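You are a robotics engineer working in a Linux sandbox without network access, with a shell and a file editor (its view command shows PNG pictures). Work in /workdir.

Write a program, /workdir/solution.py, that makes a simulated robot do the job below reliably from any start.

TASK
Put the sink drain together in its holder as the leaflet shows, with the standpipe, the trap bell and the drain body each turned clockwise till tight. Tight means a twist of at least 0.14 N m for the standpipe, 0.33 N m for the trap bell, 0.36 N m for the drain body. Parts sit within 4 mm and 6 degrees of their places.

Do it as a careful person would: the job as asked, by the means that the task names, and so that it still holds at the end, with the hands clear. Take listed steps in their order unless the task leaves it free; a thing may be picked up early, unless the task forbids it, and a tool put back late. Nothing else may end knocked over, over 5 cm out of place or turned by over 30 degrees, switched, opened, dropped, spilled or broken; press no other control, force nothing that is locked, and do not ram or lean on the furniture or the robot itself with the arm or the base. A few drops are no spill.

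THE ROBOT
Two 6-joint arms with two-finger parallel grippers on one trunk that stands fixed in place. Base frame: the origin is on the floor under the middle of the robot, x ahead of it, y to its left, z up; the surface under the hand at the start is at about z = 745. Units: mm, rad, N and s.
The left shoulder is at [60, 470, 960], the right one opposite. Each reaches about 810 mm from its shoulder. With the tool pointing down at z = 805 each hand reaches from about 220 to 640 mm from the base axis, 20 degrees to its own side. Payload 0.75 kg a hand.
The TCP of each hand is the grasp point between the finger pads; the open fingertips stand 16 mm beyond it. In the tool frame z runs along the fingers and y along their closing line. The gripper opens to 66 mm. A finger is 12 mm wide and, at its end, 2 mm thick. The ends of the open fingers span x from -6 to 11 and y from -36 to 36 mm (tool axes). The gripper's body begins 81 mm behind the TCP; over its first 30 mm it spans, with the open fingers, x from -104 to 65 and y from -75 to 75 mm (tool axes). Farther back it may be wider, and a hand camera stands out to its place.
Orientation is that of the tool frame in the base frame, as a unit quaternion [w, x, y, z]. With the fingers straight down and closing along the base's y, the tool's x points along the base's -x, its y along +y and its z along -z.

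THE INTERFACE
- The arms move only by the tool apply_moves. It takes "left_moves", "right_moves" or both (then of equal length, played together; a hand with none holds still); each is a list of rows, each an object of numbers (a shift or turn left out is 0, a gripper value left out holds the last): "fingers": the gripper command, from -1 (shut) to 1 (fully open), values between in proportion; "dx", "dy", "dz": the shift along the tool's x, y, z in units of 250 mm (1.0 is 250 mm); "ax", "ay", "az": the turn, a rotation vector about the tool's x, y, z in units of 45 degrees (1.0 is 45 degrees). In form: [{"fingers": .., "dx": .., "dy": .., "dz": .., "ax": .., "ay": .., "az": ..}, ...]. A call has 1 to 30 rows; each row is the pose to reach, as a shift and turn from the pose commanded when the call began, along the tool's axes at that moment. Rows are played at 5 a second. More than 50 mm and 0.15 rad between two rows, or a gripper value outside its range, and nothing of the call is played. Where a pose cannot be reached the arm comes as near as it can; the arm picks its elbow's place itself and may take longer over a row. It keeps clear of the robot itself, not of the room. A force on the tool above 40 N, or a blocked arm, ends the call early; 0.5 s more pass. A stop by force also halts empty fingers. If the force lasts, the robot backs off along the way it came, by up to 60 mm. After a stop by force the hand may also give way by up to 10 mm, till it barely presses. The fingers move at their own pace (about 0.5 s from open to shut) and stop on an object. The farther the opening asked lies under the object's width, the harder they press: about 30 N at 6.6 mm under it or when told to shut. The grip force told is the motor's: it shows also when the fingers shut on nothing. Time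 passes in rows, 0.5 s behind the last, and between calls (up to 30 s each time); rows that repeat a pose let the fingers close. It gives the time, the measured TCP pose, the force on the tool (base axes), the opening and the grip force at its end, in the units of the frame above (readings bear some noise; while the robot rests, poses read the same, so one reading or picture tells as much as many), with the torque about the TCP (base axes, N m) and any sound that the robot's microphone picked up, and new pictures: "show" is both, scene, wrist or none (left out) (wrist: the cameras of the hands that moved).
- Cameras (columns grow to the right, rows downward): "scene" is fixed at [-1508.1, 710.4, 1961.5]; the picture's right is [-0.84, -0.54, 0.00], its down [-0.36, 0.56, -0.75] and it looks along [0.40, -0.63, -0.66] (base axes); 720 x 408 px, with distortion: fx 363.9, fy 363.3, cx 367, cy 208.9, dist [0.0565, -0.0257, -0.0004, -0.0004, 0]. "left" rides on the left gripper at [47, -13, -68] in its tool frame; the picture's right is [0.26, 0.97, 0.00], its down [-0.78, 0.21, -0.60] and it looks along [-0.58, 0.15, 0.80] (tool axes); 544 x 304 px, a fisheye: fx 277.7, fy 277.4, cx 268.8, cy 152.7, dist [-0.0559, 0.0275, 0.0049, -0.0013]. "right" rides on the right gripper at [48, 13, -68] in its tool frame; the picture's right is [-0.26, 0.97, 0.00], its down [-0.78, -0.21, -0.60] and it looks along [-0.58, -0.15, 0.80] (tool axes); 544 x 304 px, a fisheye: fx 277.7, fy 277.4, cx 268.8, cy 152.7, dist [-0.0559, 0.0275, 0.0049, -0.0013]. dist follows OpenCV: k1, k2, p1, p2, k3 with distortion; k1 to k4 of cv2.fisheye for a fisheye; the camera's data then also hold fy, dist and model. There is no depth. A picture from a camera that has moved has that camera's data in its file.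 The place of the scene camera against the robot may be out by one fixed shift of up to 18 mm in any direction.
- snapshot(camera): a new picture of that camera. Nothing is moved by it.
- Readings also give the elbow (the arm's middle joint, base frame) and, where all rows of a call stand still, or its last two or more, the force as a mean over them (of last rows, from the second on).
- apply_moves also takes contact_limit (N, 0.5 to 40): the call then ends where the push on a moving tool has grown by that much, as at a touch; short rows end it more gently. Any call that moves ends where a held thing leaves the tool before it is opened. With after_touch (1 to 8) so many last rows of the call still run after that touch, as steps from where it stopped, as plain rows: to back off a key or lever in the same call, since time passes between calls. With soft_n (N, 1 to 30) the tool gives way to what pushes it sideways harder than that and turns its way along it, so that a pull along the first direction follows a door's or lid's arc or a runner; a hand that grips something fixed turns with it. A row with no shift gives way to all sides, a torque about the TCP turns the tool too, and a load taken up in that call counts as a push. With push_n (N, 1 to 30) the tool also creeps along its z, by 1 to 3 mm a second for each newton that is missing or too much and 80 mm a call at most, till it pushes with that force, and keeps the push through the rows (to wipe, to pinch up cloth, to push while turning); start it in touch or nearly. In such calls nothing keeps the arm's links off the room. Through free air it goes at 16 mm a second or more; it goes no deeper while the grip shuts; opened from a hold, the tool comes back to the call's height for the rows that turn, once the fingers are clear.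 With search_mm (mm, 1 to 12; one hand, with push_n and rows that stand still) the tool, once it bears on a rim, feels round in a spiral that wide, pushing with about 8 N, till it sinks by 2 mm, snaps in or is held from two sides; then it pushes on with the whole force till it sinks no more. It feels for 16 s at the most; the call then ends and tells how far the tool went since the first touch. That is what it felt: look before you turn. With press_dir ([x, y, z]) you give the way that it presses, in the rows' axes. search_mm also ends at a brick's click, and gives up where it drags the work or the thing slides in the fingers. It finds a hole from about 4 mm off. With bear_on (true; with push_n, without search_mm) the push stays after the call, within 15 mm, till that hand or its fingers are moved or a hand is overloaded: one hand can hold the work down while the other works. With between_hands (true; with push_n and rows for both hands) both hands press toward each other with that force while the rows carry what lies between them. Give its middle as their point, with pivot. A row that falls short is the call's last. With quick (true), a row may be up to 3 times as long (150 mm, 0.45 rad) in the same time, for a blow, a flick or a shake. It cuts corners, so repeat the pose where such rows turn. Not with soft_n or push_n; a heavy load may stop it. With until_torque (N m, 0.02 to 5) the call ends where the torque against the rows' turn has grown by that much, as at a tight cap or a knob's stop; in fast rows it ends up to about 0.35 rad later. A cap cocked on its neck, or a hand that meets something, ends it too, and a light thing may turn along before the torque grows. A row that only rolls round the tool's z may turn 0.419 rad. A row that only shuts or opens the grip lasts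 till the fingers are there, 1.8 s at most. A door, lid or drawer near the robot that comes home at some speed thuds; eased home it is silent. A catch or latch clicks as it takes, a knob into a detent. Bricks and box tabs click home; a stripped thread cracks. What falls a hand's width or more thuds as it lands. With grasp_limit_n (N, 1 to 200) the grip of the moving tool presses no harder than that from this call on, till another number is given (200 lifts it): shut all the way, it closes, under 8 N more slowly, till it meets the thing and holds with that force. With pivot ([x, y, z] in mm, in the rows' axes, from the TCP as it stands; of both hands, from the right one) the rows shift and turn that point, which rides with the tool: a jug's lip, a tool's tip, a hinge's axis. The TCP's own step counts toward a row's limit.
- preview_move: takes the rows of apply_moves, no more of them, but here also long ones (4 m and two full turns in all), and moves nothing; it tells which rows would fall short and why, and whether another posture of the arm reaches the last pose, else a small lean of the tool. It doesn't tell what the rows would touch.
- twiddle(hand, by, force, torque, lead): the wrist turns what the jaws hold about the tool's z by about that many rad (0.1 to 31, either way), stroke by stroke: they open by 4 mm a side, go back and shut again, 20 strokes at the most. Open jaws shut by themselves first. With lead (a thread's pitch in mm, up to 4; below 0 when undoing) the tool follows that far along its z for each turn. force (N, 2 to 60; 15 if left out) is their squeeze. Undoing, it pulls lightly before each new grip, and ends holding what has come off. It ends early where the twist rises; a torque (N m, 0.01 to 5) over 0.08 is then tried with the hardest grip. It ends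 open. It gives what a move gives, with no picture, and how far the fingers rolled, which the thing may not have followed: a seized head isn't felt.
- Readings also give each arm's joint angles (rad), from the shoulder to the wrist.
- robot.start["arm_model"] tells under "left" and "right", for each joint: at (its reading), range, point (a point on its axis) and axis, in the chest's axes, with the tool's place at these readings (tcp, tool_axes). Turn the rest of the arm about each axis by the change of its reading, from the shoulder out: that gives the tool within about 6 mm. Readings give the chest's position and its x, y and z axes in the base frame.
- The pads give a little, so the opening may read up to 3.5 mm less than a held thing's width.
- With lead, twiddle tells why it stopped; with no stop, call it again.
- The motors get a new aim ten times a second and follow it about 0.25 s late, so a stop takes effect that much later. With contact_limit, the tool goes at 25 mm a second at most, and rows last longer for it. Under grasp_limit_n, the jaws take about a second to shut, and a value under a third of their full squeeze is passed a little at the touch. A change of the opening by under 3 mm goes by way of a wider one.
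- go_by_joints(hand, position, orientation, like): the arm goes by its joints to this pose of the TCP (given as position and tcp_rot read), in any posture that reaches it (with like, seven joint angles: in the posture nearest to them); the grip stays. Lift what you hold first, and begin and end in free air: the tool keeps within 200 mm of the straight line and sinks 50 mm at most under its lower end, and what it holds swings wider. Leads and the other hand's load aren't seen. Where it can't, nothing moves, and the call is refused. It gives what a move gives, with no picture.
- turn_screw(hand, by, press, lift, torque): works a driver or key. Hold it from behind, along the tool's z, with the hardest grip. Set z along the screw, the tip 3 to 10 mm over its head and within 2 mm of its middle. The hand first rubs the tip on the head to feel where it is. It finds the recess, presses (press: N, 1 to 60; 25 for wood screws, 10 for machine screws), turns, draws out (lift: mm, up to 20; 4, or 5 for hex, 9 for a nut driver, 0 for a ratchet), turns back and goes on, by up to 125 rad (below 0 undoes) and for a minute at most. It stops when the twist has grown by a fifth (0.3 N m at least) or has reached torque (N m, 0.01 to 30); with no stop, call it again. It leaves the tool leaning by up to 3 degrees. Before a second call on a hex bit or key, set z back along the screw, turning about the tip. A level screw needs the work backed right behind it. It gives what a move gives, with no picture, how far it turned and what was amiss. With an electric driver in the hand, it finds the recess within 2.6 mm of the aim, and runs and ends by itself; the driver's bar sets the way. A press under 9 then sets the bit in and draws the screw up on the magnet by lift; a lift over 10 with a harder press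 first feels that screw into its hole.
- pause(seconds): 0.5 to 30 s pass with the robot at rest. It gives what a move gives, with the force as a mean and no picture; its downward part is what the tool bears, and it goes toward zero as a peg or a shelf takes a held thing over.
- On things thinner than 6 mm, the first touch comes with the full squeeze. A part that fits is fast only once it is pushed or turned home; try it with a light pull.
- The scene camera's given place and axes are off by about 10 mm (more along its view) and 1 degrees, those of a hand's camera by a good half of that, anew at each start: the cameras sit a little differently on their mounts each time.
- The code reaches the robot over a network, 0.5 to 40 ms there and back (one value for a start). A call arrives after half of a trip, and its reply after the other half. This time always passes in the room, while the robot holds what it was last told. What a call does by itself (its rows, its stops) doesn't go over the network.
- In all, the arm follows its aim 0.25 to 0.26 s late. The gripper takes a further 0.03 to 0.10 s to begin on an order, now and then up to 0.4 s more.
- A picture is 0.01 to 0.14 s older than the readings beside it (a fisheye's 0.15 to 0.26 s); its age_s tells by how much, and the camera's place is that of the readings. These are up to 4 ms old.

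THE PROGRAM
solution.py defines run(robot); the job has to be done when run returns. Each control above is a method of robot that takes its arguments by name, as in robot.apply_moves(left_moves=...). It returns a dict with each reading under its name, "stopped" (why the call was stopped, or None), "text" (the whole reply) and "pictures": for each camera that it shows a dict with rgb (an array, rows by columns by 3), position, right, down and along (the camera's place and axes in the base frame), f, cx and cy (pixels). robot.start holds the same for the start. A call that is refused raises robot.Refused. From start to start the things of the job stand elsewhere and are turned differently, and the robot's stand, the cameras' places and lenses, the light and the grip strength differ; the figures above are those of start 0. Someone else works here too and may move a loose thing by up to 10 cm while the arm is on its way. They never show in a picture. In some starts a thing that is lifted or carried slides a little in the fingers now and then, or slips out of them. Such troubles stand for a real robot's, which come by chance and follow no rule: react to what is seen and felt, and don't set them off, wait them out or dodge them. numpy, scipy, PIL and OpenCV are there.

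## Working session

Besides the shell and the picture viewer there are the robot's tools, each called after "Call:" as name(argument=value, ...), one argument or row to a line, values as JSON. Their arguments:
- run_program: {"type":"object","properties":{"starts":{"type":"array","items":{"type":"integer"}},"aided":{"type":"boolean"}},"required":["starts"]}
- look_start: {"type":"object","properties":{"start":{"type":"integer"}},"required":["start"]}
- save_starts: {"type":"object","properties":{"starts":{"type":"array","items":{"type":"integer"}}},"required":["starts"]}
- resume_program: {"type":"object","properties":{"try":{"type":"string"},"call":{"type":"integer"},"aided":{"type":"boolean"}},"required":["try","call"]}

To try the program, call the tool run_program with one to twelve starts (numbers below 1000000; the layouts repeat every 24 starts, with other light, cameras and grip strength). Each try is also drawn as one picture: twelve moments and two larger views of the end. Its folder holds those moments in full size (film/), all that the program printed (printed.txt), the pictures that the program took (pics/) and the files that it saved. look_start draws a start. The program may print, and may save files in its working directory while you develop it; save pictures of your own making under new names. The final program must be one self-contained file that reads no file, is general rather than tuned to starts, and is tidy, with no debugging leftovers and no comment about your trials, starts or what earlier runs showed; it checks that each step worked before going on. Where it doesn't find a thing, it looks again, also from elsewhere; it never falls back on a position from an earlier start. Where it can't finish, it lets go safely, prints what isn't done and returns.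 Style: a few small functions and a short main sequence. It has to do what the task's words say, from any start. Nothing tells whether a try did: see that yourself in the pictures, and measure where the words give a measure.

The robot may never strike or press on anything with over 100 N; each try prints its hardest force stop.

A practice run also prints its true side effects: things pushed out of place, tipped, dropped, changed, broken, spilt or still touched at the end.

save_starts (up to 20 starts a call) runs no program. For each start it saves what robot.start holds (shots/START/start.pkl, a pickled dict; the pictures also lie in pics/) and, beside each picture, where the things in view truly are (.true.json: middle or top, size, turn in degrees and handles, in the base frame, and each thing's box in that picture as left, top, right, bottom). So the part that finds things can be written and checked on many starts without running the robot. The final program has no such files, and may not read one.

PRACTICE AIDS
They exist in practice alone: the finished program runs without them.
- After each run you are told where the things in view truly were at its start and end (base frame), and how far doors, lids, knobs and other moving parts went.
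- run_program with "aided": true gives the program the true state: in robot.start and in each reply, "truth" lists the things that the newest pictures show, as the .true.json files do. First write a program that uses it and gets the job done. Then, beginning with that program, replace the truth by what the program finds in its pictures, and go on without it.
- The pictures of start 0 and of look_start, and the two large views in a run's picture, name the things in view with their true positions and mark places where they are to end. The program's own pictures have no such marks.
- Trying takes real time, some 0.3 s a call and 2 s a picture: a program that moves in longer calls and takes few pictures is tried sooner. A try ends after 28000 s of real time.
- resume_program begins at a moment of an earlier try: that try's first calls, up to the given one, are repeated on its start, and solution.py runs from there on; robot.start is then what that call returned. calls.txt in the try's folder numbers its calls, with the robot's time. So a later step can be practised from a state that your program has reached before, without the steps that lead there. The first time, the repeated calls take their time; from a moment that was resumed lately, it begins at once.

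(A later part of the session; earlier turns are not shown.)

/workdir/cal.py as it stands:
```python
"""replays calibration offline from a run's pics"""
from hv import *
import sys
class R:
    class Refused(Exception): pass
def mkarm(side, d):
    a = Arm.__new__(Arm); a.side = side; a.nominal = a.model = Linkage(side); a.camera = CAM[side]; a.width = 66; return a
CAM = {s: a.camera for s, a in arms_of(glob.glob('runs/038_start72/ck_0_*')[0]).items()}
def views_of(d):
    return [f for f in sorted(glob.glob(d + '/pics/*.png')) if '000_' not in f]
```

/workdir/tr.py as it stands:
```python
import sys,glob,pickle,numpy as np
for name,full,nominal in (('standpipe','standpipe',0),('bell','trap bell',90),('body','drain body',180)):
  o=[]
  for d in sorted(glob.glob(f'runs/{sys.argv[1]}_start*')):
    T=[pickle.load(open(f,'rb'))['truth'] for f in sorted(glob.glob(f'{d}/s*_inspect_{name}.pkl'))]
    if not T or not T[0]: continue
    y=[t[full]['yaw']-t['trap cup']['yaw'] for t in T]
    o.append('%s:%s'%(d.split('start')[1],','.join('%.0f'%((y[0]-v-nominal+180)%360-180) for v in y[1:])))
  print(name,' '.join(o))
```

```bash
cd /workdir; cat src/a_core.py; sed -n 1,140p src/b_vision.py
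```

```text
"""Assembles the sink drain in its holder with two soft arms, guided by the hand cameras.

Poses are 4 x 4 matrices in the base frame (mm, rad). A part's frame lies in the middle of its
underside, with z up and x along its spout or bar.
"""
from contextlib import suppress
from dataclasses import dataclass
from itertools import chain, product

import cv2
import numpy as np
from numpy import radians as rad
from numpy.linalg import inv, norm
from scipy.optimize import least_squares
from scipy.spatial.distance import cdist
from scipy.spatial.transform import Rotation

TABLE = 745.0  # its height
TRUNK = 130.0  # how far ahead the hands keep of the robot's middle


class Failure(Exception):
    """A step could not be done."""


# ---------------------------------------------------------------- geometry

def rot_z(a):
    return np.array([[np.cos(a), -np.sin(a), 0], [np.sin(a), np.cos(a), 0], [0, 0, 1]])


def rot_y(a):
    return np.array([[np.cos(a), 0, np.sin(a)], [0, 1, 0], [-np.sin(a), 0, np.cos(a)]])


def pose(R=np.eye(3), p=(0, 0, 0)):
    T = np.eye(4)
    T[:3, :3], T[:3, 3] = R, p
    return T


def shift(x=0, y=0, z=0):
    return pose(p=(x, y, z))


def spin(a):
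    return pose(rot_z(a))


def from_vec(v):
    """The pose for a shift and a rotation vector."""
    return pose(cv2.Rodrigues(np.array(v[3:], float))[0], v[:3])


def to_vec(T):
    return np.r_[T[:3, 3], Rotation.from_matrix(T[:3, :3]).as_rotvec()]


def apply(T, points):
    return points @ T[:3, :3].T + T[:3, 3]


def wrap(a):
    return (a + np.pi) % (2 * np.pi) - np.pi


def yaw_of(T):
    return np.arctan2(T[1, 0], T[0, 0])


def tilt_of(T):
    return np.arccos(np.clip(T[2, 2], -1, 1))


def upright(T, z):
    """The pose stood up straight, at a height."""
    return pose(rot_z(yaw_of(T)), [*T[:2, 3], z])


def circling(T, centre, angle, sink=0.0):
    """The poses on the way round the vertical through a point."""
    return [shift(*centre) @ spin(angle * f) @ shift(*-centre) @ shift(z=-sink * f) @ T
            for f in np.linspace(0, 1, int(abs(angle) / .08) + 2)[1:]]


def leaning(heading, lean):
    """The tool's axes with the fingers down, leaning forward toward the heading."""
    return rot_z(heading) @ rot_y(np.pi - lean)


# ---------------------------------------------------------------- arms

class Linkage:
    """An arm's kinematics. Its errors: joint offsets, shoulder place, link lengths, camera mount."""
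    SPREAD = np.r_[rad([.8, .6, .6, 2.5, 2.5, 3.5]), [1.5, 1.5, 2], [.7, .7, .7], [4.5, 4.5, 9], rad([.6, .6, .6])]

    def __init__(self, side, errors=np.zeros(18)):
        self.offsets, self.mount = errors[:6], from_vec(errors[12:])
        self.shoulder = [60, 470 if side == 'left' else -470, 960] + errors[6:9]
        self.upper, self.fore, self.hand = [300, 300, 199.7] + errors[9:12]

    def forward(self, q):
        q = q + self.offsets
        upper = rot_z(q[0]) @ rot_y(q[1])
        fore = upper @ rot_y(q[2])
        R = fore @ rot_z(q[3]) @ rot_y(q[4]) @ rot_z(q[5])
        return pose(R, self.shoulder + upper @ [60, 0, self.upper] + fore[:, 2] * self.fore + R[:, 2] * self.hand)

    def inverse(self, T, spare=0):
        """The joint angles for a tool pose, or None unless it is within reach with so many mm to spare."""
        wrist = T[:3, 3] - self.hand * T[:3, 2] - self.shoulder
        if not 214 + 3 * spare < norm(wrist) < 604.5 - spare:
            return None
        upper, crank = np.hypot(60, self.upper), np.arctan2(60, self.upper)
        bend = np.arccos(min(1, (wrist @ wrist - upper ** 2 - self.fore ** 2) / (2 * upper * self.fore)))
        rise = np.arctan2(norm(wrist[:2]), wrist[2]) - np.angle(upper + self.fore * np.exp(1j * bend))
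        waist = np.arctan2(wrist[1], wrist[0])
        M = (rot_z(waist) @ rot_y(rise + bend)).T @ T[:3, :3]
        q = np.array([waist, rise - crank, bend + crank, np.arctan2(M[1, 2], M[0, 2]),
                      np.arccos(M[2, 2]), np.arctan2(M[2, 1], -M[2, 0])]) - self.offsets
        left = min(2 * (1.2 - q[1]), 1.8 - abs(q[3]), q[4] - .15, 2.18 - q[4], 2.95 - abs(q[5]))
        return q if left > min(spare / 45, .1) else None


class Arm:
    """One arm. It keeps track of its command and of how far beyond its goal each joint must be sent."""
    PLAY = np.array([2.5, 18, 6, 3, 3, 3]) * 1e-3  # half the slack that friction gives each joint
    SAG = np.array([0, 28, 6, 0, 0, 0]) * 1e-3
    LEVER = np.array([600, 600, 350, 200, 200, 60])

    def __init__(self, robot, side):
        self.robot, self.side = robot, side
        self.nominal = self.model = Linkage(side)
        self.signs = np.array([-1, 1, 1, -1, 1, -1]) if side == 'left' else np.ones(6)
        self.read(robot.start)
        self.camera = inv(self.nominal.forward(self.q)) @ camera_pose(robot.start['pictures'][side])
        self.lead = np.array([-self.PLAY, self.PLAY]) - self.SAG
        self.way = np.zeros(6, int)
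        self.grip = self.load = self.held = None  # its grip, the part that it carries and that part's pose in the tool's frame
        self.command, self.goal, self.drifted = self.q, self.q, True
        self.reset()

    @property
    def tool(self):
        return self.model.forward(self.q)

    @property
    def aim(self):
        return self.model.forward(self.goal)

    @property
    def twist(self):
        """The torque with which the hand turns something clockwise."""
        return -np.dot(self.reply[self.side + '_moment'], self.tool[:3, 2])

    def holds(self, spread=3.5):
        """Whether the opening is about that of its grip."""
        return max(.7, self.grip.width - 3.5) < self.width < self.grip.width + spread

    def read(self, reply):
        """Takes in a reply; the joint readings are sharpened by the steadier reading of the tool's pose."""
        self.reply, self.width = reply, reply[self.side + '_gripper_width']
        q = np.delete(reply[self.side + '_joint angles'], 2) * self.signs
        turn = Rotation.from_quat(np.roll(reply[self.side + '_tcp_rot'], -1)).as_matrix()
        back = inv(pose(turn, reply[self.side + '_position']))
        miss = [to_vec(back @ self.nominal.forward(q + d)) / [.15, .15, .15, .001, .001, .001]
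                for d in np.r_[np.zeros((1, 6)), np.eye(6) * .001]]
        J = (miss[1:] - miss[0]).T
        self.q = q - .001 * np.linalg.solve(J.T @ J + np.eye(6), J.T @ miss[0])

    def reset(self):
        """Makes the command known again, by an absolute move to where the arm stands."""
        command = self.q + self.lead.mean(0)
        T = self.nominal.forward(command)
        with suppress(self.robot.Refused):
            self.read(self.robot.go_by_joints(
                hand=self.side, position=T[:3, 3].tolist(), like=np.insert(command * self.signs, 2, 0).tolist(),
                orientation=np.roll(Rotation.from_matrix(T[:3, :3]).as_quat(), 1).tolist()))
            self.command, self.goal, self.drifted = command, self.q, False

    def spaced(self, commands):
        """The commands, with more between them where a step would be too fast."""
        for a, b in zip([self.command, *commands], commands):
            way = [self.nominal.forward(q) for q in np.linspace(a, b, 2 + int(abs(b - a).max() / .15))]
            steps = [to_vec(inv(S) @ T) for S, T in zip(way, way[1:])]
            count = 1 + int(len(steps) * max(max(norm(v[:3]) / 30, norm(v[3:]) / .11) for v in steps))
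            yield from np.linspace(a, b, count + 1)[1:]

    def send(self, commands, width=None, **options):
        """Plays joint commands as rows; tells whether all of them were played."""
        commands = list(self.spaced(commands))
        for first in range(0, len(commands), 30):
            back, rows = inv(self.nominal.forward(self.command)), []
            for q in commands[first:first + 30]:
                step = to_vec(back @ self.nominal.forward(q)) / ([250] * 3 + [np.pi / 4] * 3)
                rows.append(dict(zip(('dx', 'dy', 'dz', 'ax', 'ay', 'az'), step.tolist())))
                if width is not None:
                    rows[-1]['fingers'] = min(1.0, width / 33 - 1)
            self.read(self.robot.apply_moves(**{self.side + '_moves': rows}, **options))
            self.command, cut = q, self.reply['stopped'] or 'out of reach' in self.reply['text']
            if cut:
                log('cut short', self.side, self.reply['stopped'], [k for k in self.reply['text'].split('\n') if 'reach' in k], self.q, commands[0], commands[-1], DEV['robot'].n)
                self.command, self.goal, self.drifted = self.q, self.q, True
            if self.load and not self.holds(np.inf):
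                lost, self.load = self.load, None
                lost.last = upright(self.tool @ self.held, TABLE)[:3, 3]
                raise Failure(f'the {lost.name} has slipped out of the fingers')
            if cut:
                return False
        return True

    def follow(self, goals, free=True, width=None, **options):
        """Moves through joint goals, leading each joint by its friction. In free air it learns that lead."""
        before, commands, moving = self.q, [], np.zeros(6, bool)
        for q in goals:
            go = abs(q - self.goal) * self.LEVER > .5
            self.way, self.goal, moving = np.where(go, q > self.goal, self.way), np.where(go, q, self.goal), moving | go
            commands.append(q + np.where(moving, self.lead[self.way, range(6)], self.lead.mean(0)))
        last = commands[-1]
        commands = [*np.linspace(self.command, commands[0], 4)[1:-1], *commands, last, last]
        if free:  # with no load on their friction, the joints don't creep
            commands += [*np.linspace(last, self.goal + self.lead.mean(0), 4)[1:]]
        done = self.send(commands, width, **options)
        if done and free:
            self.learn(last - self.q, abs(self.q - before), moving & (not self.drifted))
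            self.goal = self.q
        return done

    def learn(self, lead, moved, asked):
        """Notes how far the command led the joints that were asked to move."""
        sign, now, back = 2 * self.way - 1, (self.way, range(6)), (1 - self.way, range(6))
        news = lead - self.lead[now]
        self.lead[now] += news * (asked & ((moved > .001) | (news * sign > 0))) * np.where(moved > .012, 1, .7)
        self.lead[back] = np.where(asked & (moved > .06), lead - 1.8 * self.PLAY * sign, self.lead[back])
        self.lead = np.clip(self.lead, -self.SAG - 2 * self.PLAY - .008, -self.SAG + 2 * self.PLAY + .008)

    def solve(self, T):
        q = self.model.inverse(T)
        if q is None:
            raise Failure(f'the {self.side} arm cannot reach {T[:3, 3].round()}')
        return q

    def swing(self, T, **options):
        """Goes to a pose with all joints turning evenly."""
        return self.trace([T], **options)

    def line(self, T, step=12, **options):
        """Goes to a pose in a straight line, by so many mm a row."""
        start = self.aim
        v = to_vec(inv(start) @ T)
        count = int(max(norm(v[:3]) / step, norm(v[3:]) / .08)) + 1
        return self.trace([start @ from_vec(v * (k + 1) / count) for k in range(count)], **options)

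    def trace(self, poses, **options):
        return self.follow([self.solve(T) for T in poses], **options)

    def settle(self, T, tolerance=.9):
        """Corrects the command in free air till the tool stands at the pose; its height counts half."""
        for k in range(9):
            miss = np.r_[(self.tool - T)[:3, 3] * [1, 1, .5], 60 * to_vec(inv(T) @ self.tool)[3:]]
            if norm(miss) < tolerance + .1 * k:
                break
            self.swing(T)

    def fingers(self, width, **options):
        self.send([self.command] * 3, width, **options)

    def look(self):
        self.send([self.command], show='wrist')
        return View(self, self.reply['pictures'][self.side])

# ---------------------------------------------------------------- shapes

def block(xs, ys, zs):
    return np.array(list(product(xs, ys, zs)), float)


def arc(r, z, count=40, gap=0.0):
    """Points and tangents of a level circle that leaves a gap about its x axis."""
    a = gap + (2 * np.pi - 2 * gap) * (np.arange(count) + .5) / count
    return np.c_[r * np.cos(a), r * np.sin(a), z + 0 * a, -np.sin(a), np.cos(a), 0 * a]


def line(a, b, count=8):
    a, b = np.array(a, float), np.array(b, float)
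    return np.c_[a + np.outer((np.arange(count) + .5) / count, b - a), np.tile((b - a) / norm(b - a), (count, 1))]


def flanks(r, low, high, eye, count=7):
    """The two outlines of an upright cylinder."""
    toward, half = np.arctan2(eye[1], eye[0]), np.arccos(min(1, r / norm(eye[:2])))
    return np.vstack([line([r * np.cos(a), r * np.sin(a), low], [r * np.cos(a), r * np.sin(a), high], count)
                      for a in (toward - half, toward + half)])


def disc(r, low, high, eye, count=40):
    """The outline of a thin disc; of a hole in it, with low and high swapped."""
    edge = arc(r, high, count)
    edge[edge[:, :2] @ eye[:2] > r * r, 2] = low
    return edge


def holder_edges(eye):
    corners = np.array([(78, 68), (-78, 68), (-78, -68), (78, -68)])
    sides = list(zip(corners, np.roll(corners, 1, 0)))
    return ([line([*a, 10.7], [*b, 10.7], 16) for a, b in sides]
            + [line([*a, 0], [*b, 0], 12) for a, b in sides if (a + b) @ (2 * eye[:2] - a - b) > 6000]
            + [line([47, y, 33.5], [59, y, 33.5], 3) for y in (-14.6, 14.6)]
            + [arc(62, 33.5, 48, .3), arc(48, 33.5, 40, .4), arc(62, 10.7, 32, .4), arc(48, 11, 24, .5),
               flanks(62, 11, 33, eye, 3)])


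def spout_edges(eye):
    eye = np.roll(eye, -1) - [0, 15, 0]
    end = arc(13.3, 82, 16)
    facing = [end, arc(10.5, 82, 12)] if eye[2] > 82 else [end[end[:, :2] @ eye[:2] > 177]]
    return [np.vstack([flanks(13.3, 54, 82, eye, 6), *facing])[:, [2, 0, 1, 5, 3, 4]] + [0, 0, 15, 0, 0, 0]]


POSTS = rad([45, 135, 225, 315])
POST_EDGES = [line(rot_z(a) @ [inner, y, low], rot_z(a) @ [outer, y, high], 2) for a in POSTS
              for y in (-4.1, 4.1) for inner, low, outer, high in ((24, 39.6, 30, 39.6), (30.6, 46, 34, 50.6))]


def cup_edges(eye):
    return [arc(45, 66), arc(42, 66), arc(54.2, 50), arc(10.9, 41, 12), arc(8.6, 41, 12), arc(45.8, 0, 30, .6),
            flanks(45.8, 2, 46, eye), *spout_edges(eye), *POST_EDGES]


def pipe_edges(eye):
    return [arc(16.3, 44, 24), arc(12.2, 44, 20), arc(16.2, 0, 24), flanks(16.2, 0, 44, eye)]


def fin_edges(eye):
    return ([line([-19, y, 57.3], [19, y, 57.3]) for y in (-2.8, 2.8)]
            + [line([x, -3, 57.3], [x, 3, 57.3], 2) for x in (-19.3, 19.3)])


def bell_edges(eye):
    return [arc(28, 43, 36), arc(29.1, 0, 36), flanks(29.1, 0, 41, eye), *fin_edges(eye)]


def rest_edges(eye):
    return [line([-60, y, 0], [60, y, 0], 14) for y in (-33, -23, 23, 33)]


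def gasket_edges(eye):
    return [disc(54.3, 0, 5, eye, 48), disc(46.9, 5, 0, eye, 48)]


def body_edges(eye):
    return [arc(59.9, 95, 48), arc(48.3, 95), arc(48.3, 82, 20), arc(54.8, 0), arc(54.8, 15.1, 30), flanks(46, 20, 76, eye, 10)]


def bar_edges(eye):
    return [line([-36, y, 36], [36, y, 36], 12) for y in (-1.5, 1.5)]


def basket_edges(eye):
    return [arc(46.1, 36, 44), arc(37.7, 36), *bar_edges(eye)]


def guard_edges(eye):
    return [disc(45.8, 1.1, 6.9, eye, 56), arc(9.5, 26.6, 20)]


PALE, DARK, RED, BLUE = (.33, .33, .33), (-.33, -.33, -.33), (1, -1, 0), (-1, 0, 1)
CUP_MARKS = [(PALE, [[rot_z(a) @ [r, side, 48] for side in (0, y)] for a in POSTS for r in (31, 34) for y in (-8, 8)]),
             (PALE, [[(x, 0, 28), under] for x in (66, 72, 78) for under in ((x, 0, 0), (82, 0, 14))]),
             (BLUE, [[(x, 0, 22), (x, y, 15)] for x in (62, 68, 74, 80) for y in (-26, 26)])]
FIN_MARKS = [(PALE, [[top, (x, y, 51)] for x in (-18, -14, 14, 18) for y in (-3, 3) for top in ((x, 0, 58), (x, 3 * y, 43.3))])]
BAR_MARKS = [(PALE, [[(x, 0, 36), (x, y, 36)] for x in range(-33, 34, 6) for y in (-4, 4)])]


# ---------------------------------------------------------------- the things of the job

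@dataclass
class Grip:
    """Where the fingers pinch a part."""
    radius: float  # from its axis
    height: float
    along: float  # the pinched spot's place on the fingers, beyond the TCP
    width: float  # what the opening then reads
    opening: float  # before and after
    lean: float = 55  # the most that the hand may lean, in degrees
    headings: tuple = range(0, 360, 10)  # of the hand against the part's x, in degrees
    ahead: float = 0  # of the part's axis, toward the heading
    skews: tuple = (0,)  # how many degrees the hand may be off that heading, if the part turns as the fingers shut


@dataclass(eq=False)
class Thing:
    name: str
    bulk: list  # rounded blocks that hold it, as (radius, top, half length, half width)
    tubes: list = ()  # its solid, as (inner radius, outer radius, bottom, top)
    edges: callable = None  # the edges that an eye in the thing's frame may see
    face: tuple = None  # a ring on top that stands out: colour weights, inner and outer radius, height
    grip: Grip = None
    base: 'Thing' = None  # what it goes into
    levels: tuple = None  # its height over the table: clear of all, just over the fit, set in, turned tight
    key: callable = None  # the edges that tell how it is turned
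    marks: list = ()  # colour weights, each with pairs of a high and a low spot, that tell it too
    folds: int = 2  # how often it looks the same in a full turn
    slack: float = np.pi  # by how much it may be turned otherwise than its goal
    pose: np.ndarray = None
    last: np.ndarray = None  # the spot of the table over which it was last handled
    turned: float = 0  # clockwise, since it was set in

    @property
    def hull(self):
        return np.vstack([arc(outer, z, 24)[:, :3] for _, outer, *ends in self.tubes for z in ends])
```

```bash
cd /workdir; cat pl.py; python3 tr.py 044 | tail -60; grep -E "PLAN|held|TROUBLE" runs/044_start37/log.txt | tail -40
```

```text
"""offline planning check over all layouts, with arm errors and moved parts"""
import sys, time
from cal import *
HOLD={0:(440,-10),1:(540,-60),2:(490,40),3:(540,-10),4:(440,-10),5:(540,90),6:(440,-110),7:(490,-10),8:(490,-60),9:(490,40),10:(490,-10),11:(490,40),
12:(490,90),13:(540,90),14:(490,-10),15:(540,-10),16:(490,90),17:(440,-60),18:(440,-110),19:(490,40),20:(440,40),21:(490,-10),22:(440,-110),23:(540,40)}
def setup(s,rng,err=1):
    arms=[mkarm('left',0),mkarm('right',0)]
    for a in arms: a.model=Linkage(a.side,err*rng.normal(size=18)*Linkage.SPREAD*.8); a.load=None
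    HOLDER.pose=shift(*(np.array(HOLD[s])+err*rng.normal(size=2)*3),TABLE)@spin(-np.pi/2); W=HOLDER.pose@inv(shift(*HOLD[s],TABLE)@spin(-np.pi/2))
    for p in PARTS:
        t=LAY[s][p.name]; Q=pose(rot_z(rad(t['yaw'])),t['centre'][:2]+[t['foot_top_z'][0]]); p.pose=W@(Q@shift(-14) if p is CUP else Q)
    REST.pose=upright(GASKET.pose,TABLE)
    return arms
def goal_for(arms,part):
    g=goal_of(part,part.levels[2])
    return pose(rot_z(bearing(nearest(arms),g[:3,3])+rad(100)),g[:3,3]) if part is BELL else g
def jump(part,rng):
    for _ in range(50):
        a=rng.uniform(0,6.28); T=shift(*(rng.uniform(50,100)*np.array([np.cos(a),np.sin(a)])))@upright(part.pose,TABLE)@spin(rng.uniform(-.3,.3))
        d=T[:2,3]-HOLDER.pose[:2,3]
        if -190<d[0]<125 and clearance(T[:3,3]+[0,0,1],known(part))>part.bulk[-1][0]+15: part.pose=T; return
def one(arms,part):
    rise=part.levels[0]-part.levels[2]; out=''
    for _ in range(3):
        g=goal_for(arms,part); way=plan(arms,part,part.pose,g,rise)
        if way: return out+way.arm.side[0]+'%d'%round(180-np.degrees(tilt_of(way.grasp)))+('s%d'%round(np.degrees(yaw_of(way.grasp@way.held))) if part is BASKET else '')
        try: way=relay(arms,part,g,rise)
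        except Failure: return out+'FAIL'
        out+=way.arm.side[0].upper()+'(%d,%d)'%tuple(way.goal[:2,3]); part.pose=way.goal
if __name__=='__main__':
    jumps=int(sys.argv[1]); n=int(sys.argv[2]); which=eval(sys.argv[3]) if len(sys.argv)>3 else range(24); bad=0
    for s in which:
        for k in range(n):
            rng=np.random.default_rng(100*s+k); arms=setup(s,rng); o=[]; t0=time.time()
            for p in PARTS:
                if jumps and p is not GASKET: jump(p,rng)
                at=p.pose.copy(); r=one(arms,p); o.append(r+('%s%d'%(at[:2,3].round(),np.degrees(yaw_of(at))) if 'FAIL' in r else '')); bad+='FAIL' in r
                p.pose=goal_of(p,p.levels[3])
            if k==0 or any('FAIL' in x for x in o): print(s,k,HOLD[s],*o,'%.0fs'%(time.time()-t0),flush=True)
    print('bad',bad)
standpipe 125:0 37:-1 39:-1 47:0
bell 125:-3,-1 37:-1,1 39:-2,0 47:-3,-1
body 125:5 37:5 39:9 47:7
PLAN trap cup left True 72.77 [541.88  88.46 757.  ] [155.    -8.26   0.  ]
  held trap cup [-0.41 -2.8  49.64] tilt 0.43 (0.81 237) 3.40 [ 0.43  1.49  1.84  0.35 -0.11 -1.29] ERR [0.4 0.2 0.6] yaw -0.4 truetilt 1 #78
  held trap cup [-0.87 -0.78 36.59] tilt 0.05 (0.82 240) 3.40 [-0.02 -0.08  0.07 -0.03  0.1   0.17] ERR [0.4 0.2 0.6] yaw -0.7 truetilt 1 #83
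PLAN standpipe left True 71.70 [542.21  87.68 793.  ] [155.   -30.26  -0.  ]
  held standpipe [ 2.37  0.4  85.62] tilt 0.28 (0.93 70) 32.00 [ 0.45  0.14 -1.08  0.26 -0.    0.02] ERR [ 0.4  0.4 -0.4] yaw 0.0 truetilt 0 #112
  held standpipe [ 1.38 -1.44 60.05] tilt 0.51 (0.91 56) 32.00 [ 0.09  0.03  0.03  0.08 -0.14 -0.04] ERR [ 0.4 -0.4  0. ] yaw 0.0 truetilt 0 #115
PLAN trap bell left True 71.82 [542.15  88.41 799.  ] [155.     5.63   0.  ]
  held trap bell [-2.47  0.09 91.71] tilt 0.39 (0.81 100) 55.70 [ 0.55  1.61 -0.68  0.29 -0.06  0.01] ERR [-0.5  0.1  0.7] yaw 1.0 truetilt 0 #268
  held trap bell [ 0.12 -0.74 64.73] tilt 0.47 (0.83 85) 55.70 [-0.01 -0.06 -0.33  0.21  0.19  0.  ] ERR [ 0.1  0.3 -0.3] yaw 1.0 truetilt 0 #273
PLAN gasket left True -276.21 [542.81  88.7  807.  ] [150.    56.74   0.  ]
  held gasket [  3.97   0.87 128.24] tilt 1.96 (0.93 109) 5.50 [-2.04 -1.07  0.87 -1.83 -0.54 -0.  ] ERR [-0.  -0.1  2.2] yaw 2.0 truetilt 2 #349
  held gasket [ 1.78  0.64 79.93] tilt 0.44 (0.97 87) 5.50 [ 0.01  0.2  -0.03  0.21 -0.18  4.01] ERR [-0.2  0.7  0.9] yaw 6.3 truetilt 0 #352
PLAN drain body right True 56.97 [542.85  88.68 814.  ] [125.   -10.26   0.  ]
  held drain body [  0.99  -0.91 117.63] tilt 0.93 (0.78 131) 12.20 [ 0.77  0.4   2.82  1.28 -0.54 -0.  ] ERR [1.  1.1 1.6] yaw 0.0 truetilt 1 #384
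  held drain body [ 1.76  0.85 83.29] tilt 0.63 (0.78 139) 12.20 [ 0.4  -0.29 -0.5   0.16 -0.2   4.01] ERR [-0.2 -0.1  0.3] yaw 0.0 truetilt 1 #389
PLAN strainer basket right False 38.67 [386.88 -21.54 745.  ] [ 155.   -118.26  -25.  ]
TROUBLE the strainer basket is not where it was 466
TROUBLE no hand can take the strainer basket to its place 490
TROUBLE no hand can take the strainer basket to its place 526
TROUBLE no hand can take the strainer basket to its place 562
TROUBLE no hand can take the strainer basket to its place 612
TROUBLE no hand can take the strainer basket to its place 662
TROUBLE no hand can take the strainer basket to its place 712
TROUBLE no hand can take the strainer basket to its place 762
TROUBLE no hand can take the strainer basket to its place 812
```

```bash
cd /workdir; sed -n 140,200p src/b_vision.py; grep -E "basket" runs/044_start39/log.txt runs/044_start47/log.txt runs/044_start125/log.txt | cut -c1-230 | grep -vE "survey" | head -50; grep -n "shut" runs/044_start39/log.txt | tail -5
```

```text
        return np.vstack([arc(outer, z, 24)[:, :3] for _, outer, *ends in self.tubes for z in ends])

    def hides(self, points, eye, margin=-.5):
        """Which points it hides from the eye, all in its own frame."""
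        ray, hidden = eye - points, np.zeros(len(points), bool)
        nearest = -(points[:, :2] * ray[:, :2]).sum(1) / (ray[:, :2] ** 2).sum(1)
        for inner, outer, low, high in self.tubes:
            ends = np.sort(np.clip(([[low + .3], [high - .3]] - points[:, 2]) / ray[:, 2], 0, 1), 0)
            r = [norm(points[:, :2] + t[:, None] * ray[:, :2], axis=1) for t in (*ends, np.clip(nearest, *ends))]
            hidden |= (ends[1] > ends[0]) & (r[2] < outer + margin) & (np.maximum(r[0], r[1]) > inner - margin)
        return hidden


BETWEEN_RAILS = [h for h in range(0, 360, 10) if h % 180 not in (40, 50, 60, 70, 110, 120, 130, 140)]

HOLDER = Thing('holder', [(62, 34, 0, 0), (0, 11, 78, 68)], [(48, 62, 10, 33.5)], holder_edges)
REST = Thing('gasket rest', [(0, 12, 62, 33)])
CUP = Thing('trap cup', [(54, 66, 0, 0), (82, 28, 0, 0)], [(42, 45.5, 0, 66), (42, 54.2, 46, 50), (0, 43, 0, 30)], cup_edges,
            (np.add(PALE, BLUE), 42, 45, 66), Grip(43.5, 61, 9, 2.6, 22), HOLDER, (48, 39, 12, 12), spout_edges, CUP_MARKS, 1, 0)
PIPE = Thing('standpipe', [(17, 44, 0, 0)], [(0, 16.2, 0, 44)], pipe_edges,
             (PALE, 12.2, 16.3, 44), Grip(0, 35, 5, 31, 50, 40), CUP, (88, 58, 48, 42))
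BELL = Thing('trap bell', [(29, 58, 0, 0)], [(0, 29, 0, 41), (0, 12, 41, 56)], bell_edges,
             (BLUE, 0, 28.4, 43), Grip(0, 36, 8, 57, 66), CUP, (96, 66, 54, 52), fin_edges, FIN_MARKS, slack=rad(20))
GASKET = Thing('gasket', [(55, 5, 0, 0)], [(47, 54.3, 0, 5)], gasket_edges,
               (RED, 47, 54.3, 5), Grip(50.6, 4, 12, 6.4, 20, 50, BETWEEN_RAILS), CUP, (120, 81, 62, 62), rest_edges)
BODY = Thing('drain body', [(60, 95, 0, 0)], [(48.3, 60, 92, 95), (48.3, 52, 80, 92), (44, 46, 0, 80), (0, 54.8, 0, 15)],
             body_edges, (PALE, 48.4, 60, 95), Grip(54, 93, 8, 12, 30), CUP, (120, 84, 69, 67))
BASKET = Thing('strainer basket', [(46, 36, 0, 0)], [(0, 38, 0, 34)], basket_edges,
               (PALE, 37.7, 46.1, 36), Grip(0, 31, 9, 1.9, 26, 50, (0, 180), 10, (0, -12, 12, -25, 25)), BODY,
               (172, 134, 114, 114), bar_edges, BAR_MARKS, slack=0)
GUARD = Thing('splash guard', [(10, 27, 0, 0), (46, 8, 0, 0)], [(0, 9.3, 7, 26.6), (0, 45, 0, 7)], guard_edges,
              (DARK, 0, 45.8, 6.9), Grip(0, 20, 9, 18.4, 40), BODY, (174, 168, 150, 150))
FIN = Grip(0, 54, 9, 4.8, 30)
PARTS = [CUP, PIPE, BELL, GASKET, BODY, BASKET, GUARD]


def known(*but):
    """The things whose places are known, but for some."""
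    return [thing for thing in (HOLDER, REST, *PARTS) if thing.pose is not None and thing not in but]


def clearance(points, things):
    """The least distance from the points to the things."""
    least = 200.0
    for thing in things:
        p = apply(inv(thing.pose), points.reshape(-1, 3))
        for radius, top, *half in thing.bulk:
            aside = norm(np.maximum(abs(p[:, :2]) - half, 0), axis=1) - radius
            least = min(least, np.maximum(aside, abs(p[:, 2] - top / 2) - top / 2).min())
    return least


# ---------------------------------------------------------------- seeing

FINGER = np.array([(x, y, z) for z, back, front, thick in ((16.5, -3, 9, 2.5), (-42, -12, 25, 22), (-56, -15, 33, 30))
                   for x in (back, front) for y in (0, thick)])


def camera_pose(picture):
    axes = np.array([picture['right'], picture['down'], picture['along']]).T
    return pose(Rotation.from_matrix(axes).as_matrix(), picture['position'])
runs/044_start39/log.txt:  search strainer basket 0.91 0.93 230 [ 631.08 -333.23  745.  ] 0.00
runs/044_start39/log.txt:STEP 8 install strainer basket cpu 79.30
runs/044_start39/log.txt:PLAN strainer basket right True 21.03 [544.15  -5.71 859.  ] [130.  164.8  25. ]
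runs/044_start39/log.txt:  near strainer basket [  86.2  -323.34    1.24] tilt 0.08 (1.00 108) 1.00 108 ERR [2.3 1.  1.2] yaw -0.0 truetilt 0 #516
runs/044_start39/log.txt:  near strainer basket [  86.95 -323.3     0.98] tilt 0.40 (0.86 178) 0.98 70 ERR [3.1 1.  1. ] yaw -0.0 truetilt 0 #520
runs/044_start39/log.txt:  held strainer basket [  0.15  -0.51 169.8 ] tilt 0.75 (0.66 95) 2.00 [ 0.6  -0.66  0.63  0.16  0.79  0.  ] ERR [-1.8  0.5  0.8] yaw 0.0 truetilt 1 #534
runs/044_start39/log.txt:  held strainer basket [  0.28  -0.75 134.05] tilt 0.30 (0.61 99) 2.00 [-0.1  -0.   -0.11 -0.07 -0.06 -0.  ] ERR [-1.7  0.3  0.1] yaw -0.0 truetilt 0 #538
runs/044_start39/log.txt:  inspect strainer basket [ -0.56   0.3  114.03] tilt 0.34 (0.77 167) ERR [-0.6  0.3  0. ] yaw 0.5 truetilt 0 #548
runs/044_start39/log.txt:  seated? strainer basket [-0.63 -0.53  0.03] 0.34 False
runs/044_start47/log.txt:  search strainer basket 0.99 0.99 254 [ 618.11 -303.51  745.  ] 0.00
runs/044_start47/log.txt:  search strainer basket 0.98 0.98 257 [ 617.97 -303.06  745.  ] 0.00
runs/044_start47/log.txt:STEP 8 install strainer basket cpu 85.51
runs/044_start47/log.txt:PLAN strainer basket right False 37.09 [401.59 111.11 745.  ] [145.  129.1  25. ]
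runs/044_start47/log.txt:  near strainer basket [  75.91 -340.94    0.58] tilt 0.02 (0.99 108) 1.00 108 ERR [1.3 0.9 0.6] yaw -0.4 truetilt 0 #534
runs/044_start47/log.txt:  near strainer basket [  75.93 -340.49    0.75] tilt 0.20 (0.96 189) 0.99 81 ERR [1.3 1.4 0.7] yaw -0.3 truetilt 0 #538
runs/044_start47/log.txt:  held strainer basket [-138.71   71.     27.15] tilt 6.34 (0.83 128) 1.80 [-2.53 -0.06 -4.62  0.24  6.58  0.09] ERR [0.4 1.2 4.1] yaw -0.1 truetilt 6 #554
runs/044_start47/log.txt:  held strainer basket [-140.64   69.37    8.6 ] tilt 0.14 (0.83 128) 1.80 [-0.2   0.05  0.02 -0.13  0.1  -0.  ] ERR [-0.5 -0.4 -0.4] yaw -0.9 truetilt 0 #557
runs/044_start47/log.txt:PLAN strainer basket left True 30.66 [541.5   40.66 859.  ] [135.  30.  25.]
runs/044_start47/log.txt:  near strainer basket [-139.57   72.27   -0.54] tilt 0.01 (1.00 108) 0.99 108 ERR [-0.4 -0.5 -0.5] yaw 0.8 truetilt 0 #567
runs/044_start47/log.txt:  near strainer basket [-139.57   71.99   -1.25] tilt 0.08 (0.88 191) 0.86 83 ERR [-0.4 -0.8 -1.3] yaw 0.7 truetilt 0 #571
runs/044_start47/log.txt:  held strainer basket [ -1.37   2.04 165.46] tilt 0.95 (0.82 108) 1.90 [-2.84  0.19  0.12  0.35  0.62  0.  ] ERR [-0.4  1.   0.5] yaw 0.3 truetilt 1 #582
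runs/044_start47/log.txt:  held strainer basket [  0.77  -0.57 130.98] tilt 0.33 (0.85 111) 1.90 [-0.26 -0.25 -0.23 -0.26  0.36  0.  ] ERR [-0.2  0.4 -0. ] yaw -0.0 truetilt 0 #588
runs/044_start47/log.txt:  inspect strainer basket [ -0.03  -0.84 114.03] tilt 0.18 (0.97 166) ERR [-1.   0.2  0. ] yaw -0.0 truetilt 0 #599
runs/044_start47/log.txt:  seated? strainer basket [-0.05 -0.14  0.03] 0.18 False
runs/044_start125/log.txt:  search strainer basket 0.99 0.96 304 [ 543.25 -229.54  745.  ] 0.00
runs/044_start125/log.txt:STEP 8 install strainer basket cpu 69.75
runs/044_start125/log.txt:PLAN strainer basket right False 40.49 [405.63  40.53 745.  ] [150.   -69.88 -25.  ]
runs/044_start125/log.txt:  near strainer basket [  -2.07 -320.39    0.29] tilt 0.00 (0.92 108) 1.00 108 ERR [0.3 0.6 0.3] yaw -0.6 truetilt 0 #440
runs/044_start125/log.txt:  near strainer basket [  -2.27 -320.52    0.6 ] tilt 0.02 (0.99 178) 1.00 70 ERR [0.  0.5 0.6] yaw 0.1 truetilt 0 #444
runs/044_start125/log.txt:  held strainer basket [-141.44  -48.72   30.25] tilt 0.40 (0.89 121) 1.80 [ 0.09 -0.26 -0.85 -0.03  0.23  0.  ] ERR [-0.5  0.6  0.2] yaw 0.1 truetilt 0 #454
runs/044_start125/log.txt:  held strainer basket [-140.48  -50.08    8.47] tilt 0.09 (0.90 119) 1.80 [-0.1   0.06 -0.07 -0.02  0.13 -0.  ] ERR [-0.6  0.2  0.5] yaw 0.1 truetilt 0 #458
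runs/044_start125/log.txt:PLAN strainer basket left True 37.60 [546.02  90.31 859.  ] [145. -90. -25.]
runs/044_start125/log.txt:  near strainer basket [-138.14  -47.71   -1.21] tilt 0.06 (1.00 108) 1.00 108 ERR [-0.2  0.6 -1.2] yaw 0.0 truetilt 0 #469
runs/044_start125/log.txt:  near strainer basket [-138.24  -47.12   -1.24] tilt 0.34 (0.98 180) 1.00 72 ERR [-0.3  1.2 -1.2] yaw 0.0 truetilt 0 #473
runs/044_start125/log.txt:  held strainer basket [ -0.61   1.6  165.52] tilt 0.36 (0.86 111) 1.70 [-0.98  0.11 -0.5   0.11 -0.71 -0.02] ERR [-0.6 -0.4  0.5] yaw -0.0 truetilt 0 #484
runs/044_start125/log.txt:  held strainer basket [  1.77   0.14 135.83] tilt 0.37 (0.86 114) 1.70 [-0.27 -0.06 -0.07  0.03  0.24  0.03] ERR [-0.2  0.1  0.8] yaw 0.2 truetilt 1 #488
runs/044_start125/log.txt:  inspect strainer basket [ -0.22  -1.91 113.98] tilt 0.61 (0.90 150) ERR [-0.2  0.1 -0. ] yaw 0.7 truetilt 0 #500
runs/044_start125/log.txt:  seated? strainer basket [-0.45 -1.44 -0.02] 0.61 False
214:  shut 11.00 32.90 [-0.19  0.83  0.13 -0.17  0.06 -0.24] -0.07
217:  shut 12.80 32.80 [ 1.22 -0.15 -0.07 -0.32  0.22 -0.1 ] 0.01
220:  shut 11.80 32.80 [ 1.92 -0.02  0.88 -0.01  0.15 -0.25] -0.05
248:  shut 2.00 32.40 [-0.51 -0.54  0.06  0.27 -0.21  0.02] -0.03
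266:  shut 18.10 33.10 [ 0.63 -0.48  0.19  0.21  0.24 -0.17] 0.01
```

```bash
cd /workdir; cat m_skew.py; cat main.py; cat src/y_dev.py; ls runs/044_start37; grep -n -B3 -A12 "PLAN strainer basket" runs/044_start37/log.txt | cut -c1-200
```

```text
import traceback, time
def run(robot):
    LOGFILE[0] = open('log.txt', 'w')
    robot = Counting(robot)
    steps = [(f, p) for p in PARTS for f in ((install, tighten) if p in (PIPE, BELL, BODY) else (install,))]
    try:
        if CKPT:
            arms, extra = restore(robot); first = extra['step']
        else:
            arms = [Arm(robot, 'left'), Arm(robot, 'right')]; first = 0
            calibrate(arms); align()
            survey(arms, PARTS, 1)
        for k, (f, p) in list(enumerate(steps))[first:]:
            checkpoint('%d_%s' % (k, f.__name__), arms, step=k)
            DEV['peek'] = [p.name, CUP.name] if f is tighten and p is BODY and TRUTH and PEEK else None
            log('STEP', k, f.__name__, p.name, 'cpu', time.process_time())
            f(arms, p)
        park(*arms)
        print('done', robot.n, 'cpu %.0f' % time.process_time())
    except Exception as e:
        log(traceback.format_exc()); print('FAILED', robot.n, repr(e)[:200])
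PEEK = False
BASKET.grip.skews = (-25, 25)
import traceback, time
def run(robot):
    LOGFILE[0] = open('log.txt', 'w')
    robot = Counting(robot)
    steps = [(f, p) for p in PARTS for f in ((install, tighten) if p in (PIPE, BELL, BODY) else (install,))]
    try:
        if CKPT:
            arms, extra = restore(robot); first = extra['step']
        else:
            arms = [Arm(robot, 'left'), Arm(robot, 'right')]; first = 0
            calibrate(arms); align()
            survey(arms, PARTS, 1)
        for k, (f, p) in list(enumerate(steps))[first:]:
            checkpoint('%d_%s' % (k, f.__name__), arms, step=k)
            DEV['peek'] = [p.name, CUP.name] if f is tighten and p is BODY and TRUTH and PEEK else None
            log('STEP', k, f.__name__, p.name, 'cpu', time.process_time())
            f(arms, p)
        park(*arms)
        print('done', robot.n, 'cpu %.0f' % time.process_time())
    except Exception as e:
        log(traceback.format_exc()); print('FAILED', robot.n, repr(e)[:200])
PEEK = False
def draw(view, items, S=2):
    I = cv2.resize(view.lens['rgb'][:, :, ::-1], None, fx=S, fy=S, interpolation=cv2.INTER_CUBIC)
    for thing, T in items:
        p, px, n = view.outline(thing, T)
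        off, c = view.snap(px, n, 2)
        for u, o, w in zip(px, off, c):
            cv2.circle(I, tuple(np.round(((u + .5) * S - .5) * 16).astype(int)), 16, (0, 255, 0) if abs(o) < 1 and w > .2 else (0, 0, 255), -1, cv2.LINE_AA, 4)
    return cv2.rotate(I, cv2.ROTATE_180)
DEV = dict(pic=0, robot=None, arms=None)
def show(tag, views, *items):
    for view in views:
        DEV['pic'] += 1
        name = 'd%03d_%s_%s' % (DEV['pic'], tag.replace(' ', '_'), view.arm.side[0])
        cv2.imwrite(name + '.jpg', draw(view, items), [1, 85])
        if hasattr(view, 'call'):
            DEV.setdefault('shown', []).append((name, view.call, view.arm.side, view.camera, np.packbits(view.free), [(t.name, T) for t, T in items], {t.name: t.pose for t in known()}))
def deg(v): return v * [1, 1, 1, 57.3, 57.3, 57.3]
def truth(reply, *parts):
    return [(t['name'][-4:], t['centre'], t['yaw'], t['tilt'], t['foot_top_z'][0]) for t in reply.get('truth', []) if t['name'] in [p.name for p in parts]]
class Counting:
    def __init__(s, robot): s.r = robot; s.n = 0; s.start = robot.start; s.Refused = robot.Refused; DEV['robot'] = s; TRUTH.update({t['name']: t for t in robot.start.get('truth') or []})
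    def __getattr__(s, k):
        f = getattr(s.r, k)
        def g(**kw):
            s.n += 1
            o = f(**kw)
            for t in o.get('truth') or []: TRUTH[t['name']] = t
            for l in o['text'].split('\n'):
                if any(w in l for w in ('sound', 'heard', 'click', 'thud', 'crack')): log('SOUND', s.n, l)
            return o
        return g
def checkpoint(tag, arms, **extra):
    r = arms[0].robot
    A = [dict({k: v for k, v in a.__dict__.items() if k not in ('robot', 'reply', 'model', 'nominal')}, model=a.model.__dict__) for a in arms]
    log('CHECKPOINT', tag, r.n)
    pickle.dump((r.n, A, [t.pose for t in (HOLDER, REST, *PARTS)], dict(extra, tag=tag, W=DEV.get('W'))), open('ck_%s_%d.pkl' % (tag.replace(' ', '_'), r.n), 'wb'))
def restore(robot):
    robot.n, A, P, extra = pickle.loads(bytes.fromhex(CKPT))
    arms = []
    for d in A:
        a = Arm.__new__(Arm); a.load = a.held = a.grip = None; a.__dict__.update(d); a.robot = robot; a.nominal = Linkage(a.side)
        a.model = Linkage(a.side); a.model.__dict__.update(d['model']); a.reply = robot.start; arms.append(a)
    for t, p in zip((HOLDER, REST, *PARTS), P): t.pose = p
    if extra.get('W') is not None: DEV['W'] = extra['W']
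    return arms, extra
_look = Arm.look
def _counted_look(self):
    v = _look(self); v.call = getattr(self.robot, 'n', 0); return v
Arm.look = _counted_look
TRUTH = {}
Thing.period = property(lambda s: 2 * np.pi / s.folds)
def true_pose(part):
    t = TRUTH.get(part.name)
    if t is None or 'W' not in DEV: return None
    T = pose(rot_z(rad(t['yaw'])), t['centre'][:2] + [t['foot_top_z'][0]])
    return DEV['W'] @ (T @ shift(-14) if part is CUP else T), t['tilt']
def note(tag, part, T, found=None, *more):
    if T is None: return log(' ', tag, part.name, 'NONE', TRUTH.get(part.name, {}).get('centre'))
    tp = true_pose(part); e = ''
    if tp:
        y = np.degrees((yaw_of(T) - yaw_of(tp[0]) + part.period / 2) % part.period - part.period / 2)
        e = 'ERR %s yaw %.1f truetilt %s' % (np.round(T[:3, 3] - tp[0][:3, 3], 1), y if part.key else 0, tp[1])
    log(' ', tag, part.name, T[:3, 3] - HOLDER.pose[:3, 3], 'tilt', np.degrees(tilt_of(T)), (found.quality, found.count) if found else '', *more, e, '#%d' % DEV['robot'].n)
def peek(arm):
    if not DEV.get('peek'): return ''
    arm.robot.snapshot(camera=arm.side)
    return [(n[-4:], TRUTH[n]['yaw'], TRUTH[n]['tilt'], TRUTH[n]['foot_top_z'][0]) for n in DEV['peek'] if n in TRUTH]
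def align():
    if 'valve plate' in TRUTH and HOLDER.pose is not None:
        c = TRUTH['valve plate']['centre']
        DEV['W'] = HOLDER.pose @ inv(shift(c[0] + 79, c[1] + 505, TABLE) @ spin(-np.pi / 2))
def stash(tag, views, *parts):
    DEV['pic'] += 1
    V = [dict(side=v.arm.side, q=v.q, camera=v.camera, free=np.packbits(v.free), lens={k: v.lens[k] for k in ('rgb', 'f', 'fy', 'cx', 'cy', 'dist')}) for v in views]
    pickle.dump(dict(views=V, last={t.name: t.last for t in PARTS}, poses={t.name: t.pose for t in (HOLDER, REST, *PARTS)}, parts=[p.name for p in parts], W=DEV.get('W'), truth=dict(TRUTH),
                     arms=[(a.side, a.model.__dict__, a.camera) for a in {v.arm for v in views}]),
                open('s%03d_%s_%s.pkl' % (DEV['pic'], tag, parts[0].name.split()[-1]), 'wb'))
calls.txt
ck_0_install_60.pkl
ck_1_install_95.pkl
ck_2_tighten_126.pkl
ck_3_install_250.pkl
ck_4_tighten_287.pkl
ck_5_install_328.pkl
ck_6_install_365.pkl
ck_7_tighten_405.pkl
ck_8_install_459.pkl
d001_near_l.jpg
d002_near_l.jpg
d003_held_l.jpg
d004_held_r.jpg
d005_held_l.jpg
d006_held_r.jpg
d008_inspect_l.jpg
d009_inspect_r.jpg
d010_near_l.jpg
d011_near_l.jpg
d012_held_l.jpg
d013_held_r.jpg
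d014_held_l.jpg
d015_held_r.jpg
d017_inspect_l.jpg
d018_inspect_r.jpg
d020_inspect_l.jpg
d021_inspect_r.jpg
d022_near_l.jpg
d023_near_l.jpg
d024_held_l.jpg
d025_held_r.jpg
d026_held_l.jpg
d027_held_r.jpg
d029_inspect_l.jpg
d030_inspect_r.jpg
d032_inspect_l.jpg
d033_inspect_r.jpg
d035_inspect_l.jpg
d036_inspect_r.jpg
d037_near_l.jpg
d038_near_l.jpg
d039_held_l.jpg
d040_held_r.jpg
d041_held_l.jpg
d042_held_r.jpg
d044_inspect_l.jpg
d045_inspect_r.jpg
d046_near_r.jpg
d047_near_r.jpg
d048_held_r.jpg
d049_held_l.jpg
d050_held_r.jpg
d051_held_l.jpg
d053_inspect_r.jpg
d054_inspect_l.jpg
d056_inspect_l.jpg
d057_inspect_r.jpg
d058_near_r.jpg
d059_near_r.jpg
film
film.png
log.txt
pics
printed.txt
s007_inspect_cup.pkl
s016_inspect_standpipe.pkl
s019_inspect_standpipe.pkl
s028_inspect_bell.pkl
s031_inspect_bell.pkl
s034_inspect_bell.pkl
s043_inspect_gasket.pkl
s052_inspect_body.pkl
s055_inspect_body.pkl
s060_again_basket.pkl
s061_again_basket.pkl
s062_again_basket.pkl
s063_again_basket.pkl
s064_again_basket.pkl
s065_again_basket.pkl
s066_again_basket.pkl
s067_again_basket.pkl
s068_again_basket.pkl
s069_again_basket.pkl
s070_again_basket.pkl
s071_again_basket.pkl
s072_again_basket.pkl
s073_again_basket.pkl
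s074_again_basket.pkl
s075_again_basket.pkl
s076_again_basket.pkl
s077_again_basket.pkl
s078_again_basket.pkl
s079_again_basket.pkl
solution.py
223-  seated? drain body [ 0.35 -0.05 -0.28] 0.21 False
224-CHECKPOINT 8_install 459
225-STEP 8 install strainer basket cpu 69.63
226:PLAN strainer basket right False 38.67 [386.88 -21.54 745.  ] [ 155.   -118.26  -25.  ]
227-  near strainer basket [  66.99 -353.65   -0.35] tilt 0.01 (1.00 108) 1.00 108 ERR [-0.4 -0.3 -0.4] yaw 0.0 truetilt 0 #462
228-  near strainer basket [  67.   -353.61   -0.45] tilt 0.01 (0.70 164) 0.11 55 ERR [-93.4  -0.9  -0.4] yaw -0.7 truetilt 0 #466
229-TROUBLE the strainer basket is not where it was 466
230-  search splash guard 0.98 0.99 230 [395.79  92.7  745.  ] 0.00
231-  survey splash guard [-146.09    4.24   -0.  ] tilt 0.00  ERR [-0.1 -0.4 -0. ] yaw 0.0 truetilt 0 #490
232-  search strainer basket 0.90 0.84 540 [ 701.94 -265.6   745.  ] 0.00
233-  survey strainer basket [ 160.06 -354.06   -0.  ] tilt 0.00  ERR [-0.3 -1.3 -0. ] yaw 0.3 truetilt 0 #490
234-TROUBLE no hand can take the strainer basket to its place 490
235-  search splash guard 0.93 0.95 540 [395.99  92.73 744.99] 0.00
236-  survey splash guard [-145.89    4.27   -0.01] tilt 0.00  ERR [ 0.1 -0.4 -0. ] yaw 0.0 truetilt 0 #526
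237-  search strainer basket 0.99 0.89 809 [ 701.73 -265.4   745.  ] 0.00
238-  survey strainer basket [ 159.85 -353.86   -0.  ] tilt 0.00  ERR [-0.6 -1.1 -0. ] yaw 0.3 truetilt 0 #526
```

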